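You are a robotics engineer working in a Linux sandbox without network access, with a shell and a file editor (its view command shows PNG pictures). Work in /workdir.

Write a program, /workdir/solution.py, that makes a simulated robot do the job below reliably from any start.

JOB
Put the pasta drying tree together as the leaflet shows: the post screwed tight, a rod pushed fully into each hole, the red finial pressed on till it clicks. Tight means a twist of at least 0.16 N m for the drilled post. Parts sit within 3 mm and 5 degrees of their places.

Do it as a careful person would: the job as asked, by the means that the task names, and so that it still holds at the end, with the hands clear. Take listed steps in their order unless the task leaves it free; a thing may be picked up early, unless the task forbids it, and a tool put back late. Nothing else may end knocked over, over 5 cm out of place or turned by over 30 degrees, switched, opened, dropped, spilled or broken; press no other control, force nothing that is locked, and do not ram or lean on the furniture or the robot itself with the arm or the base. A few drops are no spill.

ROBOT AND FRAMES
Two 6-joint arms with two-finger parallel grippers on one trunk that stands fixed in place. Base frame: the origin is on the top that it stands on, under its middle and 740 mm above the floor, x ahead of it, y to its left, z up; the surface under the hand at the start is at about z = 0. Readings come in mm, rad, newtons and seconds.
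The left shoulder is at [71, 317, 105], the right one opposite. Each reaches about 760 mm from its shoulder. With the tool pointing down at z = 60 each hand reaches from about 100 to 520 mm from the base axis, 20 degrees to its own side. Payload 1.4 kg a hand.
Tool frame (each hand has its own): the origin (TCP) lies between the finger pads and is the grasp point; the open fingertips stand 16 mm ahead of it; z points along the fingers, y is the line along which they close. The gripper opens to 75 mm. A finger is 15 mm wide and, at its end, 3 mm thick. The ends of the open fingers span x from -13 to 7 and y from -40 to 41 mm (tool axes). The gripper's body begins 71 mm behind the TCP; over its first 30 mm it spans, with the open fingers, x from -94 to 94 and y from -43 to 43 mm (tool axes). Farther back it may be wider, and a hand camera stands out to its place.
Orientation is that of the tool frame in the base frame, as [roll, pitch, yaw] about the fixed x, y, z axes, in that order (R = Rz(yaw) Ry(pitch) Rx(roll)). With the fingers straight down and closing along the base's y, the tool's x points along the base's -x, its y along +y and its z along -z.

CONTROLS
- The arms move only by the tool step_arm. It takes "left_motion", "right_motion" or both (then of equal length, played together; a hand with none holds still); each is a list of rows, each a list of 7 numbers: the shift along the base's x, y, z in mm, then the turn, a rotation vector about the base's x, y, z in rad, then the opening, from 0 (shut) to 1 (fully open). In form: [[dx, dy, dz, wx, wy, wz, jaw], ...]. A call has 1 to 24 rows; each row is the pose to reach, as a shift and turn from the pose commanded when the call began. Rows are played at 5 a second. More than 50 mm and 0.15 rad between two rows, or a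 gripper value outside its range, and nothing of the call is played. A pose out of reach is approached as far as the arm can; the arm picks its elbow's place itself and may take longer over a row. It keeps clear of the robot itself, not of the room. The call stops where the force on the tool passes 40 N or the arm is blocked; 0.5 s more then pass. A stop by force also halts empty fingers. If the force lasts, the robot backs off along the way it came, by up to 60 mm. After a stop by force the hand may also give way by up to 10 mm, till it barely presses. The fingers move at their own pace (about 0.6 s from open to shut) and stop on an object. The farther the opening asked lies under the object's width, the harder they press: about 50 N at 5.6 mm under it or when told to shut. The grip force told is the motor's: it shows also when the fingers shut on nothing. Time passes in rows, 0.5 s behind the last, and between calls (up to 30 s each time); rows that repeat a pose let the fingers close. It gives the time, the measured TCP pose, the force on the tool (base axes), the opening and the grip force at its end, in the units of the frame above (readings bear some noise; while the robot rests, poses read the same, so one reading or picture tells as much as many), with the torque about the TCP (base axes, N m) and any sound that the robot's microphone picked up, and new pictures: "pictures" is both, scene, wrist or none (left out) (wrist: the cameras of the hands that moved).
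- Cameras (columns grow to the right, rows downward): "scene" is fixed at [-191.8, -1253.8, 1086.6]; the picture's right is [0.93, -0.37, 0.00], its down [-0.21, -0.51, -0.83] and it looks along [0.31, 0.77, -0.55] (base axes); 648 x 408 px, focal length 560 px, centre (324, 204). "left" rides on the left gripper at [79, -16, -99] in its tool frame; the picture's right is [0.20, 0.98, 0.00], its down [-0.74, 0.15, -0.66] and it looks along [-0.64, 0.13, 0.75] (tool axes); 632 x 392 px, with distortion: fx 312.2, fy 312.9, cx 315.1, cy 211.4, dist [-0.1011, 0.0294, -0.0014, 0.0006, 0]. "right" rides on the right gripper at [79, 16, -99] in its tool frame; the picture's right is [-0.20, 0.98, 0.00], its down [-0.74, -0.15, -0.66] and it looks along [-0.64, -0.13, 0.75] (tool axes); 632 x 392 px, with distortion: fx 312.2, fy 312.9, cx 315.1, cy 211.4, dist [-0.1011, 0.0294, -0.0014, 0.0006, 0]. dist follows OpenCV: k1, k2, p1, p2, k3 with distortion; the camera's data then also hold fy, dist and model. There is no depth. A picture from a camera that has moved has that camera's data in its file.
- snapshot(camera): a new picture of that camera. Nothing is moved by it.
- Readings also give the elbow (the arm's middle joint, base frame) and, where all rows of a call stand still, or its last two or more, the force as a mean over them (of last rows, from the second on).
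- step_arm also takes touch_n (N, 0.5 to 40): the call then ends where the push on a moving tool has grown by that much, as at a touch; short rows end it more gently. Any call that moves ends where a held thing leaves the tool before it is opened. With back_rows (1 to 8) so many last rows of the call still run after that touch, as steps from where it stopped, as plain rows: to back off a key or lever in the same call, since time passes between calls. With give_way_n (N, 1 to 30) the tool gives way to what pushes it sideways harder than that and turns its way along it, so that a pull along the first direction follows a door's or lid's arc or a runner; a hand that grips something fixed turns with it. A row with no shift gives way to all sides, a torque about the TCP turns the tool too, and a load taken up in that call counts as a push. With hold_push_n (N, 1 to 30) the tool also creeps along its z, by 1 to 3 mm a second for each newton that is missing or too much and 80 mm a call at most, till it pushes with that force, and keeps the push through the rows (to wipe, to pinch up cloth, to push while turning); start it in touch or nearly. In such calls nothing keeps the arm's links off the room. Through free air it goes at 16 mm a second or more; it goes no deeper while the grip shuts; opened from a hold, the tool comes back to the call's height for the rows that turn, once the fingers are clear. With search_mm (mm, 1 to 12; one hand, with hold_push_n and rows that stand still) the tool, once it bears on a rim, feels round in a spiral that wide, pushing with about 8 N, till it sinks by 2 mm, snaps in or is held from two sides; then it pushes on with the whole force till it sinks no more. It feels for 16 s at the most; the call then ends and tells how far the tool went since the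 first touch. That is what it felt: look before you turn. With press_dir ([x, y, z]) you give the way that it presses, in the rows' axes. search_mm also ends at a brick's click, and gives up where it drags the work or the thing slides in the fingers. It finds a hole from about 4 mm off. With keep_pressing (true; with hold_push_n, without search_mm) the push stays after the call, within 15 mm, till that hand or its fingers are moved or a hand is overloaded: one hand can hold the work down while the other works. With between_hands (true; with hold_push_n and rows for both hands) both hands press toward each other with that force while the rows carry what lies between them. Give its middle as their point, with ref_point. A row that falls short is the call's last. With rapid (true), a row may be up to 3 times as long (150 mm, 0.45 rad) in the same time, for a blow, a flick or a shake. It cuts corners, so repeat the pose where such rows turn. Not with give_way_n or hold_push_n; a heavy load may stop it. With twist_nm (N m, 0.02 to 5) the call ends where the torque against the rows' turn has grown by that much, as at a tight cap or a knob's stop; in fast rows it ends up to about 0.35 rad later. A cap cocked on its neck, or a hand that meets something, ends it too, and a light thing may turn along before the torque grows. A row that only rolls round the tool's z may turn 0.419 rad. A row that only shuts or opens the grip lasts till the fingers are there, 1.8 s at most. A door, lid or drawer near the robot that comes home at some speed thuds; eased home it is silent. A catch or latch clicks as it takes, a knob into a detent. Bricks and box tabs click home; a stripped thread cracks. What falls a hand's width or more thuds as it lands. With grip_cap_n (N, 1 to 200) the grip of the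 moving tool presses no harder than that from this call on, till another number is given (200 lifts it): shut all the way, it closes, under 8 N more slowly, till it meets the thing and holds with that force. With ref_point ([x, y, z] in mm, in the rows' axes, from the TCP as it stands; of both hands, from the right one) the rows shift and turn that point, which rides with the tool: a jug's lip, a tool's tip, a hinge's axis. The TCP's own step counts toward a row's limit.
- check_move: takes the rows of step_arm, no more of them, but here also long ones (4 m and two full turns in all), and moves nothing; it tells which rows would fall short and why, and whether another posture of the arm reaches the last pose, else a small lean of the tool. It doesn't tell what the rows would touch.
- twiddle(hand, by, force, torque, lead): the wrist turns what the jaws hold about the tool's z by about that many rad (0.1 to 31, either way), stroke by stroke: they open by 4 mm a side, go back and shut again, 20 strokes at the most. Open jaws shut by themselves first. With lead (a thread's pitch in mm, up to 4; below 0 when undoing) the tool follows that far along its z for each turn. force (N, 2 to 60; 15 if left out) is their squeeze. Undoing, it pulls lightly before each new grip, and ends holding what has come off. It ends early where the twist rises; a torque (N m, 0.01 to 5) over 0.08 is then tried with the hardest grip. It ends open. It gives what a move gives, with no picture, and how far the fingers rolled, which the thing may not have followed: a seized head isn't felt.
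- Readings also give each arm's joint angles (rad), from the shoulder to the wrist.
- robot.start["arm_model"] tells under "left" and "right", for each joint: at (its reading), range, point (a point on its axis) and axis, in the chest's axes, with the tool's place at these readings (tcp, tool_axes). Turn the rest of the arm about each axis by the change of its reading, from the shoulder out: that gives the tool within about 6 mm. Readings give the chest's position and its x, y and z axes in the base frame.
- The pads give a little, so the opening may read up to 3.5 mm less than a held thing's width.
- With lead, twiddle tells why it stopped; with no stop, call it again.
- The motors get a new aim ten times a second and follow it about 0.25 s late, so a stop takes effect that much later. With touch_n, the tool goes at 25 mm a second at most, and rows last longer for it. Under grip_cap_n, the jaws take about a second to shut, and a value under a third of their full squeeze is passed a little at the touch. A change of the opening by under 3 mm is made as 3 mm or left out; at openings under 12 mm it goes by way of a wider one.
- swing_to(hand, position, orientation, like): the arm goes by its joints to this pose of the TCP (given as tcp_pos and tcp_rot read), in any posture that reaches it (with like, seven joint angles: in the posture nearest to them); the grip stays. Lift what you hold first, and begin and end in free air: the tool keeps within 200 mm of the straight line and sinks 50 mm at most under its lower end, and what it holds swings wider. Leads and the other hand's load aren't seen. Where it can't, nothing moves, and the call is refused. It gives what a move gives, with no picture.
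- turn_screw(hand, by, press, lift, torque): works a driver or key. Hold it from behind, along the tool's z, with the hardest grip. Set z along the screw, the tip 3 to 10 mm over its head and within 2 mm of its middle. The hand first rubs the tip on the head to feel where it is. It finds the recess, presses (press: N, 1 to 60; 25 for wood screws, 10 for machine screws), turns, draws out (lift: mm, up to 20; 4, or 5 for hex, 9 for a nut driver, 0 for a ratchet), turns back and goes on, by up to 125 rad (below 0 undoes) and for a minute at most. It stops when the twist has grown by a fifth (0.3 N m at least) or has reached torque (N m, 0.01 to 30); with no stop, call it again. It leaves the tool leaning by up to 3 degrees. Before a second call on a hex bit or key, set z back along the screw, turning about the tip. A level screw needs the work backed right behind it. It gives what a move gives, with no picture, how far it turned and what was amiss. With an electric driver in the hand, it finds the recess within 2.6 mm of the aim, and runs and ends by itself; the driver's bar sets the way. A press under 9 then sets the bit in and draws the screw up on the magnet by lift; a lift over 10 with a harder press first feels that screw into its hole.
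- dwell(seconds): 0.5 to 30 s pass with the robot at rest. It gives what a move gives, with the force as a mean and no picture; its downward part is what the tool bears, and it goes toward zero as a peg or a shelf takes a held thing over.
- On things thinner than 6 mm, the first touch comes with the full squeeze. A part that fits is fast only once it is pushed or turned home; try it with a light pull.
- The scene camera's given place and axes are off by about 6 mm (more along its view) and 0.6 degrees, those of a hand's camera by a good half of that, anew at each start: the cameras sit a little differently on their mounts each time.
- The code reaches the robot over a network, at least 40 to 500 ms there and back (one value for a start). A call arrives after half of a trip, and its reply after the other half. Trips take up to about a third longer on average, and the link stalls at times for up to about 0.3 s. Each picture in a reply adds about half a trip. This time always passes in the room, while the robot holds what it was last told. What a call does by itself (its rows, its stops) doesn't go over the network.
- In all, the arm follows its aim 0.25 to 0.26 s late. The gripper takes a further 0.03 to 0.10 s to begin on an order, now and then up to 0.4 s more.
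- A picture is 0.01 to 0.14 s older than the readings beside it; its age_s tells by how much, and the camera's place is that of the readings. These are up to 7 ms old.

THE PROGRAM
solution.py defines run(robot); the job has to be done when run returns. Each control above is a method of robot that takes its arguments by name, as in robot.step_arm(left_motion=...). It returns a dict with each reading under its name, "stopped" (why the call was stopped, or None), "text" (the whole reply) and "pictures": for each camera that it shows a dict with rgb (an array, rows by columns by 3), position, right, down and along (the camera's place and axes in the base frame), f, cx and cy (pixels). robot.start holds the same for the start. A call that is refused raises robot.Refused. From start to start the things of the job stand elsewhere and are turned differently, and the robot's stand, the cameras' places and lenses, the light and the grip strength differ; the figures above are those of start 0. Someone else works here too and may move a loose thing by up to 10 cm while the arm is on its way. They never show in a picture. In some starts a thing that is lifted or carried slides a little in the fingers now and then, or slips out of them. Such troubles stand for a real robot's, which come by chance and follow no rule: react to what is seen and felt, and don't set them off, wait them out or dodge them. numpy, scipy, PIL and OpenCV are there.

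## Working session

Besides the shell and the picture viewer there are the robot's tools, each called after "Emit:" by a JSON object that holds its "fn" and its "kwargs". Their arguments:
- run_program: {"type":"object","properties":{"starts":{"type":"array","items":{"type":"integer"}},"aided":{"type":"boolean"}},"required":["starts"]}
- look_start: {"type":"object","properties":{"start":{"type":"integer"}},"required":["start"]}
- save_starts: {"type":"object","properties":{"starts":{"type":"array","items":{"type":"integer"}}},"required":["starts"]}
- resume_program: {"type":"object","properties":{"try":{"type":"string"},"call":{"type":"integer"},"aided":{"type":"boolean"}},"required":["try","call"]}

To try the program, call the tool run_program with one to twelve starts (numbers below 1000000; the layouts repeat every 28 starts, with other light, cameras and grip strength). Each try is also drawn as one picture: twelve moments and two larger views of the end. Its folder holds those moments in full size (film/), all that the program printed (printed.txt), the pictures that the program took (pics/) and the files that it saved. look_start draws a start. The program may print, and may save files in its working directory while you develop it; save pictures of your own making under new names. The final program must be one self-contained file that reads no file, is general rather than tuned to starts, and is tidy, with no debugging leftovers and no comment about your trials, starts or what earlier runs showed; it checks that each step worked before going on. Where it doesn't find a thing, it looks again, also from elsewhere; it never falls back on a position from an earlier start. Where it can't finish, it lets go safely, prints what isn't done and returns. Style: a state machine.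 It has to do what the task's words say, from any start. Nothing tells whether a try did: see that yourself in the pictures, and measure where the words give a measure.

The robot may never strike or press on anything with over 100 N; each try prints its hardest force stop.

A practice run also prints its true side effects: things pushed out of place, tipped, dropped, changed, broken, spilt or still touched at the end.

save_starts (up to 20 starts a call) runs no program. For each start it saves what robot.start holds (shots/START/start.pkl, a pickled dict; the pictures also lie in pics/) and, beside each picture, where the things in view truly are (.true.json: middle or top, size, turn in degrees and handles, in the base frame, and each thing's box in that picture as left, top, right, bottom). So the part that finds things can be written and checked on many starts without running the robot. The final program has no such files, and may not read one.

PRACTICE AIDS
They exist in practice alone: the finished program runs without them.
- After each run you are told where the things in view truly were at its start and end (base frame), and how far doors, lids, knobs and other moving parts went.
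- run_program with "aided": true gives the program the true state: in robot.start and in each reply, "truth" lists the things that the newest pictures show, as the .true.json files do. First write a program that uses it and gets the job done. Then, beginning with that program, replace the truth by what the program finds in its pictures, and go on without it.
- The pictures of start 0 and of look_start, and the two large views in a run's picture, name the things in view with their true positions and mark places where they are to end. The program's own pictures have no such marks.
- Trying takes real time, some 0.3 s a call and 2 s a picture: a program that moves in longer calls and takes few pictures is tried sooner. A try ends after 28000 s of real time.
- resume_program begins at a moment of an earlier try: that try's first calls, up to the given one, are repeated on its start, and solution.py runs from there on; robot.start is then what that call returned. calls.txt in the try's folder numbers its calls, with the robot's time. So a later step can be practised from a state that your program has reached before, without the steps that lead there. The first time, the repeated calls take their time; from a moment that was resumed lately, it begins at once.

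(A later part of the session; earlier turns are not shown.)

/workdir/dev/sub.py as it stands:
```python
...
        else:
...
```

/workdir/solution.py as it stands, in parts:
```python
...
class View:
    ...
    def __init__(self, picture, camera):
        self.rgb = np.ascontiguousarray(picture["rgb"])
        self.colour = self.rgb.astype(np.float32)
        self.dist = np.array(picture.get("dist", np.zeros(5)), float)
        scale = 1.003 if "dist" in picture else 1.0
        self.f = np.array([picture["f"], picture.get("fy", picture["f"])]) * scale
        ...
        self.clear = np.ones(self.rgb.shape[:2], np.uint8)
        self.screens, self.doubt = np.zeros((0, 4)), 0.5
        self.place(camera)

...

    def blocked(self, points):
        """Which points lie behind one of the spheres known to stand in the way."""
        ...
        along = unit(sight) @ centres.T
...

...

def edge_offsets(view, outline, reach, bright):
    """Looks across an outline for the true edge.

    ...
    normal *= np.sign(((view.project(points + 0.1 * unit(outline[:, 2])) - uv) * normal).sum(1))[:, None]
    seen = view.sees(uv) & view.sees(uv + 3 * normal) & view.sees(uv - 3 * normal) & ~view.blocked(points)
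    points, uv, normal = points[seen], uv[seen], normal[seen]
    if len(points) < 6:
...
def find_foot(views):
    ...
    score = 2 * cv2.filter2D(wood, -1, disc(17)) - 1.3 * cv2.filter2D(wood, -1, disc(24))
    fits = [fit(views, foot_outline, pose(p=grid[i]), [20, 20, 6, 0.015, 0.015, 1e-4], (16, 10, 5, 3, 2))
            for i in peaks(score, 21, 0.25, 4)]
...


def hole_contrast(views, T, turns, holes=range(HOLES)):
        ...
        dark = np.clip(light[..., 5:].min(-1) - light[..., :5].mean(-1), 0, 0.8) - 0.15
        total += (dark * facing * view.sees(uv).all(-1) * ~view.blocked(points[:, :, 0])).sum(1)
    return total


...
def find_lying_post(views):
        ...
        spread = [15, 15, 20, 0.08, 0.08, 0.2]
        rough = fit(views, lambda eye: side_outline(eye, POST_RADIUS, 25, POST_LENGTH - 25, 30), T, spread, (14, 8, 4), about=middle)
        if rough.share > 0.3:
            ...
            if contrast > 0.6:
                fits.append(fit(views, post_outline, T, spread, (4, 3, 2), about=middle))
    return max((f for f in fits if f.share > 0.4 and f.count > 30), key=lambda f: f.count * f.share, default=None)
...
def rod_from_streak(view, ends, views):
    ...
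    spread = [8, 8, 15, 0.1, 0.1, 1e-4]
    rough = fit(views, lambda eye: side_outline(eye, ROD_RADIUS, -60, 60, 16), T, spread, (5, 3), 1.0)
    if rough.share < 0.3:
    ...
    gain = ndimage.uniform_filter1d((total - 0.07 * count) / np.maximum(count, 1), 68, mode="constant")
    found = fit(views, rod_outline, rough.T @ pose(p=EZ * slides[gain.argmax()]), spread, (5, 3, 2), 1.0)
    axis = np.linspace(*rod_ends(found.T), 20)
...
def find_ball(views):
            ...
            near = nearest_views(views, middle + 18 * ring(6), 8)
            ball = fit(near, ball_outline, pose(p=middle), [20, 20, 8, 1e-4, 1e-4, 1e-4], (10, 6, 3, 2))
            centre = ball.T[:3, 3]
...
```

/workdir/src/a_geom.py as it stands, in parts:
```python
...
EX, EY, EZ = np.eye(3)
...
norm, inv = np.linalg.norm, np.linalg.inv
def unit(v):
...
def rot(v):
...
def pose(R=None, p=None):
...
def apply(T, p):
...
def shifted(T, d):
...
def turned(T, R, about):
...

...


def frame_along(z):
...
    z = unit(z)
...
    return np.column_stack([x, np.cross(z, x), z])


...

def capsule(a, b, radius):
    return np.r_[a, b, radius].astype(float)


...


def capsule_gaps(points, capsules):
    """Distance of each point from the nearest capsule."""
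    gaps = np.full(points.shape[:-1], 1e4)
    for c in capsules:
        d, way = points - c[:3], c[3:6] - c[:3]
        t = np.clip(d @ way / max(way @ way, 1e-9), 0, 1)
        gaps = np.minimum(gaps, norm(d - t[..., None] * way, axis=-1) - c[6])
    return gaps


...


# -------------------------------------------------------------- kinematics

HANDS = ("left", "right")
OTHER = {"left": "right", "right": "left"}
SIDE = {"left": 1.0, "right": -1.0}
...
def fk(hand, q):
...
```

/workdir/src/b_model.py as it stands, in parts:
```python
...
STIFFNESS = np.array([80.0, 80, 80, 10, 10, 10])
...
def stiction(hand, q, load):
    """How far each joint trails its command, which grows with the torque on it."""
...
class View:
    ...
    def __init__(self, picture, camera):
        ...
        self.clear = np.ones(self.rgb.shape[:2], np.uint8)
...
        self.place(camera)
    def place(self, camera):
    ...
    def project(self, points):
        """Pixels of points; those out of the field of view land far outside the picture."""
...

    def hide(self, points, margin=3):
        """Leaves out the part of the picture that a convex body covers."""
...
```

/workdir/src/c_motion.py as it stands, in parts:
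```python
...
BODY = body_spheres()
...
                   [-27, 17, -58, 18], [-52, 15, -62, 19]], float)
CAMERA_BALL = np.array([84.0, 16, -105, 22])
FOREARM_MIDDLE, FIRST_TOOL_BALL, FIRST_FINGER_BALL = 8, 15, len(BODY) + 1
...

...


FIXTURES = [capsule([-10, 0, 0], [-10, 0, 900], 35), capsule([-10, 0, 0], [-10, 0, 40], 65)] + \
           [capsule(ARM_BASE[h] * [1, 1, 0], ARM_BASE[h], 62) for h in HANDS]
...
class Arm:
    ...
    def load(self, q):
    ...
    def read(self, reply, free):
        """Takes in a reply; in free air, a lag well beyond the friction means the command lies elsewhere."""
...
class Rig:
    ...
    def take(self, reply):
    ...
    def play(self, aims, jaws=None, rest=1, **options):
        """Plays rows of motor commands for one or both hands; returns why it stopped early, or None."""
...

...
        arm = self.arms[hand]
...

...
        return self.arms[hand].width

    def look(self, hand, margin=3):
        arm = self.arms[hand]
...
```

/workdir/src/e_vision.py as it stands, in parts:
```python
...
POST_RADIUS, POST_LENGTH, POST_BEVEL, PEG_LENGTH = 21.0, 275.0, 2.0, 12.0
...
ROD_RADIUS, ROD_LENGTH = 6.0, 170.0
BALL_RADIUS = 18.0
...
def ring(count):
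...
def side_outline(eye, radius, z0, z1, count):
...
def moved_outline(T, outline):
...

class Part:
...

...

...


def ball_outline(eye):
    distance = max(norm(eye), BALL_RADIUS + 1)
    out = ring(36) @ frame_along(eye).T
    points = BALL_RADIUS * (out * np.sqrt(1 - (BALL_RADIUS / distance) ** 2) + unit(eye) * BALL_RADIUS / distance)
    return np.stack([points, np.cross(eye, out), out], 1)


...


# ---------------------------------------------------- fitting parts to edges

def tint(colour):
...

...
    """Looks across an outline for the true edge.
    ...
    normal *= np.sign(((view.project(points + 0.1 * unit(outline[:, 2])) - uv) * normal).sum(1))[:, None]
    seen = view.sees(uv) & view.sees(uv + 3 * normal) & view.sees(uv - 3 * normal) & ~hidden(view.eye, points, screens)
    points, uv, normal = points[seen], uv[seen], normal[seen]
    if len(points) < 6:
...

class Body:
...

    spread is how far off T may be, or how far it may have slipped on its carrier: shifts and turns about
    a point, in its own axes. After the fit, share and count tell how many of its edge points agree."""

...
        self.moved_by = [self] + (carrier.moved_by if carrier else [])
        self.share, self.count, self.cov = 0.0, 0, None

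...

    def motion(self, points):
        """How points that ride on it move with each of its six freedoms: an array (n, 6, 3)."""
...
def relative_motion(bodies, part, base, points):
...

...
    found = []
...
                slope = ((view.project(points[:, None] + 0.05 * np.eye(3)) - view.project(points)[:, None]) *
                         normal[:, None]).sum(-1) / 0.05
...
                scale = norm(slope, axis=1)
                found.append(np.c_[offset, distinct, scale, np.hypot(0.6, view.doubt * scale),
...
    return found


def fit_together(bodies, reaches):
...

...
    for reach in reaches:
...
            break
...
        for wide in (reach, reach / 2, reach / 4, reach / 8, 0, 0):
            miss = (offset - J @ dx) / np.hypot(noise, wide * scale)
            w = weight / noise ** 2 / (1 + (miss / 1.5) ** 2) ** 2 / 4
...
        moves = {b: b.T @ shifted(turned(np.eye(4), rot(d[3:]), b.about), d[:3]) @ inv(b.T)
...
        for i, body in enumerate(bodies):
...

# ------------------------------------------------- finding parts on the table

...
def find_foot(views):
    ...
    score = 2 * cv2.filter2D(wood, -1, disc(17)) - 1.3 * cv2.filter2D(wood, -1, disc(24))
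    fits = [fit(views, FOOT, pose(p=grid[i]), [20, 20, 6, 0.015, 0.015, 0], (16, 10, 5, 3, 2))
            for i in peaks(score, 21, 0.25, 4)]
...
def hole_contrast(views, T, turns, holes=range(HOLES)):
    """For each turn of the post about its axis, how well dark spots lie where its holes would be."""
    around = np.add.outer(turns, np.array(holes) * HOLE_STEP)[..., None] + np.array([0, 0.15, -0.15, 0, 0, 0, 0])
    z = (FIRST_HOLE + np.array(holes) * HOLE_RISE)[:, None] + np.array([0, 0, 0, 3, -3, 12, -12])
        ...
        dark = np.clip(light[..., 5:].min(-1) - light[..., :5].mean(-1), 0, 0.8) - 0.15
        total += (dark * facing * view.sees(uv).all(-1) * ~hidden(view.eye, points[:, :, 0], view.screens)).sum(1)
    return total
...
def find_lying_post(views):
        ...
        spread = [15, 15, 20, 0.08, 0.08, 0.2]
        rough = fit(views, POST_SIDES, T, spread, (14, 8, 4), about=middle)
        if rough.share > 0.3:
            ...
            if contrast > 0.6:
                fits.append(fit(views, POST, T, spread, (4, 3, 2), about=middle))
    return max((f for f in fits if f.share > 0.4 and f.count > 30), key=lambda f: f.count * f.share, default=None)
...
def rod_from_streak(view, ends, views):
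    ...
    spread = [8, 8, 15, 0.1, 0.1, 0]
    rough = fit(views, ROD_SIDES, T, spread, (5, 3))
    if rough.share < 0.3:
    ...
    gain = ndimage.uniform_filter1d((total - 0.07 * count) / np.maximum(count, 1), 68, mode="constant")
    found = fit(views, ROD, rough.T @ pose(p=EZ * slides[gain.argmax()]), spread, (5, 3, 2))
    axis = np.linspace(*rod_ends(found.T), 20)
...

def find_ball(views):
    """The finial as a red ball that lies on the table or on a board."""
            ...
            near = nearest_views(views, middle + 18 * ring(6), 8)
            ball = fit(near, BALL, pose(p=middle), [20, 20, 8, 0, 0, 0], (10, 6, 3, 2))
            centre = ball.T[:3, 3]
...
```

```bash
cd /workdir
python3 - <<'E'
def sub(f,*pairs):
    s=open(f).read()
    for a,b in zip(pairs[::2],pairs[1::2]):
        assert s.count(a)==1,(f,a,s.count(a));s=s.replace(a,b)
    open(f,'w').write(s)
open('dev/sub.py','w').write('''def sub(f,*pairs):
    f='/workdir/src/'+next(x for x in __import__('os').listdir('/workdir/src') if x.startswith(f+'_')) if len(f)==1 else f
    s=open(f).read()
    for a,b in zip(pairs[::2],pairs[1::2]):
        if isinstance(a,tuple):
            assert s.count(a[0])==1,(f,a[0],s.count(a[0]));i=s.index(a[0]);j=s.index(a[1],i+1) if a[1] else len(s);s=s[:i]+b+s[j:]
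        else:
            assert s.count(a)==1,(f,a,s.count(a));s=s.replace(a,b)
    open(f,'w').write(s)
''')
exec(open('dev/sub.py').read())
sub('a','''def frame_along(z):
    """Some right-handed axes whose third one is z."""
    z = unit(z)
    x = unit(np.cross(EY if abs(z[1]) < 0.8 else EX, z))
    return np.column_stack([x, np.cross(z, x), z])
''','''def backed(T, distance):
    return T @ pose(p=-EZ * distance)


def frame_along(z):
    """Right-handed axes whose third one is z; the second points up unless z is steep."""
    z = unit(z)
    x = unit(np.cross(EZ if abs(z[2]) < 0.8 else EY, z))
    return np.column_stack([x, np.cross(z, x), z])
''','''

# -------------------------------------------------------------- kinematics
''','''

def capsule(a, b, radius):
    return np.r_[a, b, radius].astype(float)


def moved_capsule(T, c):
    return capsule(apply(T, c[:3]), apply(T, c[3:6]), c[6])


def capsule_gaps(points, capsules):
    """Distance of each point from the nearest capsule."""
    gaps = np.full(points.shape[:-1], 1e4)
    for c in capsules:
        d, way = points - c[:3], c[3:6] - c[:3]
        t = np.clip(d @ way / max(way @ way, 1e-9), 0, 1)
        gaps = np.minimum(gaps, norm(d - t[..., None] * way, axis=-1) - c[6])
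    return gaps


def hidden(eye, points, capsules):
    """Which points lie in or behind one of the capsules."""
    capsules = np.reshape(capsules, (-1, 7))
    sight, start, way = points - eye, capsules[:, :3] - eye, capsules[:, 3:6] - capsules[:, :3]
    ss, sa, sw = (sight ** 2).sum(-1, keepdims=True), sight @ start.T, sight @ way.T
    aa, aw, ww = (start ** 2).sum(1), (start * way).sum(1), (way ** 2).sum(1) + 1e-9
    t = np.clip((sa * sw - aw * ss) / (ss * ww - sw ** 2 + 1e-9), 0, 1)
    s = np.clip((sa + t * sw) / ss, 0, 1)
    t = np.clip((s * sw - aw) / ww, 0, 1)
    return (s * s * ss + aa + t * t * ww + 2 * (t * aw - s * sa - s * t * sw) < capsules[:, 6] ** 2).any(-1)


# -------------------------------------------------------------- kinematics
''')
sub('b',('    def blocked(self, points):','    def hide('),'','self.screens, self.doubt = np.zeros((0, 4)), 0.5','self.screens, self.doubt = [], 0.5')
sub('c',('def beads(','FIXTURES ='),'''def beads(c):
    """Spheres along a capsule."""
    count = int(norm(c[3:6] - c[:3]) / (1.5 * c[6])) + 2
    return np.c_[np.linspace(c[:3], c[3:6], count), np.full(count, c[6] + 1)]


''',('FINGER = np.array(','CAMERA_BALL'),'''FINGER = np.array([[3, 2, 13, 4], [-6, 2, 13, 4], [-1, 3, 4, 5], [-12, 3, 4, 5], [-8, 6, -8, 8], [-20, 6, -8, 8],
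                   [-14, 9, -24, 11], [-29, 9, -24, 11], [-19, 13, -41, 15], [-40, 11, -40, 14],
                   [-27, 17, -58, 18], [-52, 15, -62, 19]], float)
''',('    def set_jaw(','    def look('),'''    def shake_down(self, hand):
        """A dying wiggle leaves the joints in the middle of their friction, which tells where the command lies."""
        arm = self.arms[hand]
        self.touching.add(hand)
        band = stiction(hand, arm.q, arm.load(arm.q)) * [1, 1, -1, 1, -1, 1]
        self.play({hand: arm.aim + np.outer([2.4, -2, 1.7, -1.45, 1.2, -1, 0.8, -0.6, 0], band)})
        arm.command = fk(hand, arm.motors - arm.load(arm.q) / STIFFNESS)
        self.touching.discard(hand)
        self.take(self.reply)

    def set_jaw(self, hand, width):
        self.play({hand: [self.arms[hand].aim]}, {hand: width}, rest=2)
        return self.arms[hand].width

''')
sub('e','''def edge_offsets(view, outline, reach, bright):''','''def edge_offsets(view, outline, reach, bright, screens):''','~view.blocked(points)\n','~hidden(view.eye, points, screens)\n',
'~view.blocked(points[:, :, 0])','~hidden(view.eye, points[:, :, 0], view.screens)',
'''# ---------------------------------------------------- fitting parts to edges
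''','''class Part:
    """A kind of part: its outline, a capsule that fills it, and how it feels in the hand."""

    def __init__(self, name, outline, solid=None, bright=0.0, width=0.0, weight=0.0):
        self.name, self.outline, self.solid, self.bright = name, outline, solid, bright
        self.width, self.weight = width, weight

    def capsules(self, T):
        return [] if self.solid is None else [moved_capsule(T, self.solid)]


def ball_outline(eye):
    distance = max(norm(eye), BALL_RADIUS + 1)
    out = ring(36) @ frame_along(eye).T
    points = BALL_RADIUS * (out * np.sqrt(1 - (BALL_RADIUS / distance) ** 2) + unit(eye) * BALL_RADIUS / distance)
    return np.stack([points, np.cross(eye, out), out], 1)


FOOT = Part("foot", foot_outline)
POST = Part("post", post_outline, capsule(EZ * 10, EZ * 267, POST_RADIUS), 0.0, 41.3, 1.8)
POST_SIDES = Part("post", lambda eye: side_outline(eye, POST_RADIUS, 20, POST_LENGTH - 20, 40), POST.solid)
ROD = Part("rod", rod_outline, capsule(-EZ * 81, EZ * 81, ROD_RADIUS + 0.5), 1.0, 10.8, 0.12)
ROD_SIDES = Part("rod", lambda eye: side_outline(eye, ROD_RADIUS, -60, 60, 16), ROD.solid, 1.0)
BALL = Part("finial", ball_outline, capsule(np.zeros(3), np.zeros(3), BALL_RADIUS))


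# ---------------------------------------------------- fitting parts to edges
''',
('class Body:','    def motion('),'''class Body:
    """Something whose pose is to be fitted: a part, or a hand with its views.

    spread is how far off T may be, or how far it may have slipped on its carrier: shifts and turns about
    a point, in its own axes. After the fit, share and count tell how many of its edge points agree."""

    def __init__(self, part, T, spread, about=(0, 0, 0), views=(), carrier=None):
        self.part, self.T, self.about = part, T, np.asarray(about, float)
        self.spread = np.maximum(np.broadcast_to(spread, 6), 1e-5)
        self.views = [copy.copy(view) for view in views]
        self.moved_by = [self] + (carrier.moved_by if carrier else [])
        self.share, self.count, self.cov = 0.0, 0, None

    def plain(self, share=0.6, count=20):
        return self.share > share and self.count >= count

''',
('def fit_together(','# ------------------------------------------------- finding parts'),'''def edge_equations(bodies, reach):
    """For each edge point: offset, weight, scale, noise, body, outline and how the offset follows each freedom."""
    found = []
    for (i, body), base in itertools.product(enumerate(bodies), bodies):
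        for view in base.views if body.part else ():
            screens = view.screens + [c for b in bodies if b.part and b is not body for c in b.part.capsules(b.T)]
            outline = moved_outline(body.T, body.part.outline(apply(inv(body.T), view.eye)))
            points, normal, offset, distinct = edge_offsets(view, outline, reach, body.part.bright, screens)
            if len(points):
                slope = ((view.project(points[:, None] + 0.05 * np.eye(3)) - view.project(points)[:, None]) *
                         normal[:, None]).sum(-1) / 0.05
                rows = np.einsum("nij,nj->ni", relative_motion(bodies, body, base, points), slope)
                scale = norm(slope, axis=1)
                found.append(np.c_[offset, distinct, scale, np.hypot(0.6, view.doubt * scale),
                                   np.tile([i, len(found)], (len(rows), 1)), rows])
    return found


def fit_together(bodies, reaches):
    """Moves the bodies until their outlines lie on the edges in the views.

    Blur and shading swell or shrink an outline a little, so each has that freedom too."""
    spread = np.concatenate([b.spread for b in bodies])
    x = np.zeros(len(spread))
    for reach in reaches:
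        found = edge_equations(bodies, reach)
        if not found:
            break
        table, swell = np.vstack(found), np.zeros(len(found))
        offset, weight, scale, noise, owner, outline = table[:, :6].T
        J = np.c_[table[:, 6:], outline[:, None] == np.arange(len(found))]
        prior, dx = np.diag(np.r_[spread, swell + 0.6] ** -2), np.zeros(J.shape[1])
        for wide in (reach, reach / 2, reach / 4, reach / 8, 0, 0):
            miss = (offset - J @ dx) / np.hypot(noise, wide * scale)
            w = weight / noise ** 2 / (1 + (miss / 1.5) ** 2) ** 2 / 4
            cov = inv(J.T @ (w[:, None] * J) + prior)
            dx = cov @ (J.T @ (w * offset) - prior @ np.r_[x, swell])
        x += dx[:len(x)]
        moves = {b: b.T @ shifted(turned(np.eye(4), rot(d[3:]), b.about), d[:3]) @ inv(b.T)
                 for b, d in zip(bodies, dx[:len(x)].reshape(-1, 6))}
        for i, body in enumerate(bodies):
            agree = ((abs(miss) < 2) & (weight > 0.3))[owner == i]
            body.count, body.share = int(agree.sum()), agree.sum() / max(len(agree), 1)
            body.cov = cov[6 * i:6 * i + 6, 6 * i:6 * i + 6]
            for mover in body.moved_by:
                body.T = moves[mover] @ body.T
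                for view in body.views:
                    view.place(moves[mover] @ view.camera)


def trusted(*views):
    return Body(None, np.eye(4), 0, views=views)


def loose(view):
    """A view as a body, free to move as far as two readings of an arm's pose can disagree."""
    body = Body(None, view.camera, [2.5, 2.5, 2.5, 0.01, 0.01, 0.01], views=[view])
    body.views[0].doubt = 0.15
    return body


def fit(views, part, T, spread, reaches=(6, 4, 2, 1.5), about=(0, 0, 0)):
    body = Body(part, T, spread, about)
    fit_together([body, trusted(*views)], reaches)
    return body


''',
'fit(views, foot_outline,','fit(views, FOOT,',
'fit(views, lambda eye: side_outline(eye, POST_RADIUS, 25, POST_LENGTH - 25, 30), T,','fit(views, POST_SIDES, T,',
'fit(views, post_outline, T','fit(views, POST, T',
'fit(views, lambda eye: side_outline(eye, ROD_RADIUS, -60, 60, 16), T, spread, (5, 3), 1.0)','fit(views, ROD_SIDES, T, spread, (5, 3))',
'fit(views, rod_outline, rough.T @ pose(p=EZ * slides[gain.argmax()]), spread, (5, 3, 2), 1.0)','fit(views, ROD, rough.T @ pose(p=EZ * slides[gain.argmax()]), spread, (5, 3, 2))',
'''def ball_outline(eye):
    distance = max(norm(eye), BALL_RADIUS + 1)
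    out = ring(36) @ frame_along(eye).T
    points = BALL_RADIUS * (out * np.sqrt(1 - (BALL_RADIUS / distance) ** 2) + unit(eye) * BALL_RADIUS / distance)
    return np.stack([points, np.cross(eye, out), out], 1)


def find_ball''','def find_ball','fit(near, ball_outline,','fit(near, BALL,')
s=open('src/e_vision.py').read().replace('1e-4, 1e-4, 1e-4]','0, 0, 0]').replace(', 1e-4]',', 0]');open('src/e_vision.py','w').write(s)
E
OMP_NUM_THREADS=1 timeout 500 python3 dev/t2.py 007_start8 2>&1 | sed 's/\. / /g; s/  */ /g'
```

```text
missing []
007_start8 [0.6 0.8 3.7 4.9 0.7] up [ 20.9 0.4 999.8] true up [ -8.9 -6.3 999.9] G [8.1 1.8 6.2] [-6.3 8.9 5.2]
 e foot [ 263 -108 20.] [0.8 1.1 2 ] 0.97 591 [ 2.9 0.6 100 ]
 d post [ 343 -279 35.] [1 0.3 1 ] 0.94 1416 [99.9 -0.5 -3.4]
 finial [570 189 18.] [-12.6 4.9 1.2] 0.65 176 [ 0.9 0.6 100 ]
 ch rod [ 300 -481 24.] [-0.7 1.4 4.4] 0.95 309 [99.9 -0.4 -3.6]
 ch rod [ 300 -436 24.] [-0.7 1.4 4.1] 0.96 321 [99.9 -0.4 -3.6]
 ch rod [ 300 -346 24.] [-0.2 1.3 3.6] 0.93 388 [99.9 -0.5 -3.3]
 ch rod [300 201 24.] [ 2.5 1 -0.3] 0.97 457 [99.9 -0.5 -3.2]
 ch rod [300 156 24.] [ 2.2 0.9 -0.1] 0.99 496 [99.9 -0.6 -3.1]
 ch rod [239 267 14.] [2.5 1.7 1.3] 0.96 408 [93.6 34.9 -3.2]
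 ch rod [263 356 14.] [ 2.9 1.4 -1 ] 0.87 342 [-94.5 32.5 2.8]
 ch rod [408 215 14.] [ 2.6 -0.2 -3.6] 0.98 333 [ 5 99.9 0.3]
 ch rod [ 392 -387 21.] [150.7 101.5 -19.2] 0.79 406 [ 1.1 100 -0.7]
 ch rod [ 300 -481 24.] [ 0.2 -15.5 -14.1] 0.75 238 [99.8 0.4 -6.7]
 ch rod [ 392 -387 21.] [-0.4 0.3 1.5] 0.96 409 [ 98.9 8.8 -12.2]
```

```bash
cd /workdir; ls; wc -l src/*.py; ls dev runs | head -100
```

```text
build.py
dev
lay.py
mont.py
o
pics
runs
shots
solution.py
src
start0
v
  196 src/a_geom.py
  281 src/b_model.py
  186 src/c_motion.py
   35 src/d_survey.py
  504 src/e_vision.py
  162 src/f_world.py
   54 src/g_hands.py
 1418 total
dev:
all.py
an1.py
an2.py
an3.py
an4.py
an5.py
an6.py
an7.py
cache_007_start17.pkl
cache_007_start3.pkl
cache_007_start8.pkl
cp_351_a.frz
e1.py
e2.py
e3.py
e4.py
e5.py
e6.py
e7.py
e8.py
e9.py
found_007_start17.pkl
found_007_start3.pkl
found_007_start8.pkl
guard.py
kin0.py
mock.py
mock0.py
off.py
poses.py
poses_left.pkl
poses_right.pkl
post13.pkl
rec.py
sfm.py
sfm1.pkl
sfm25.pkl
sfm3.pkl
sfm9.pkl
sub.py
t1.py
t10.py
t11.py
t12.py
t13.py
t2.py
t3.py
t4.py
t5.py
t6.py
t7.py
t8.py
t9.py
x0.py
x1.py

runs:
003_start1
004_start1
005_start1
005_start3
005_start9
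006_start1
006_start25
006_start3
006_start9
007_start17
007_start3
007_start8
008_start3
008_start8
009_start3
010_start3
011_start3
012_start3
013_start3
014_start3
015_start3
016_start3
017_start3
018_start3
019_start8
020_start3
021_start3
022_start3
023_start3
024_start3
```

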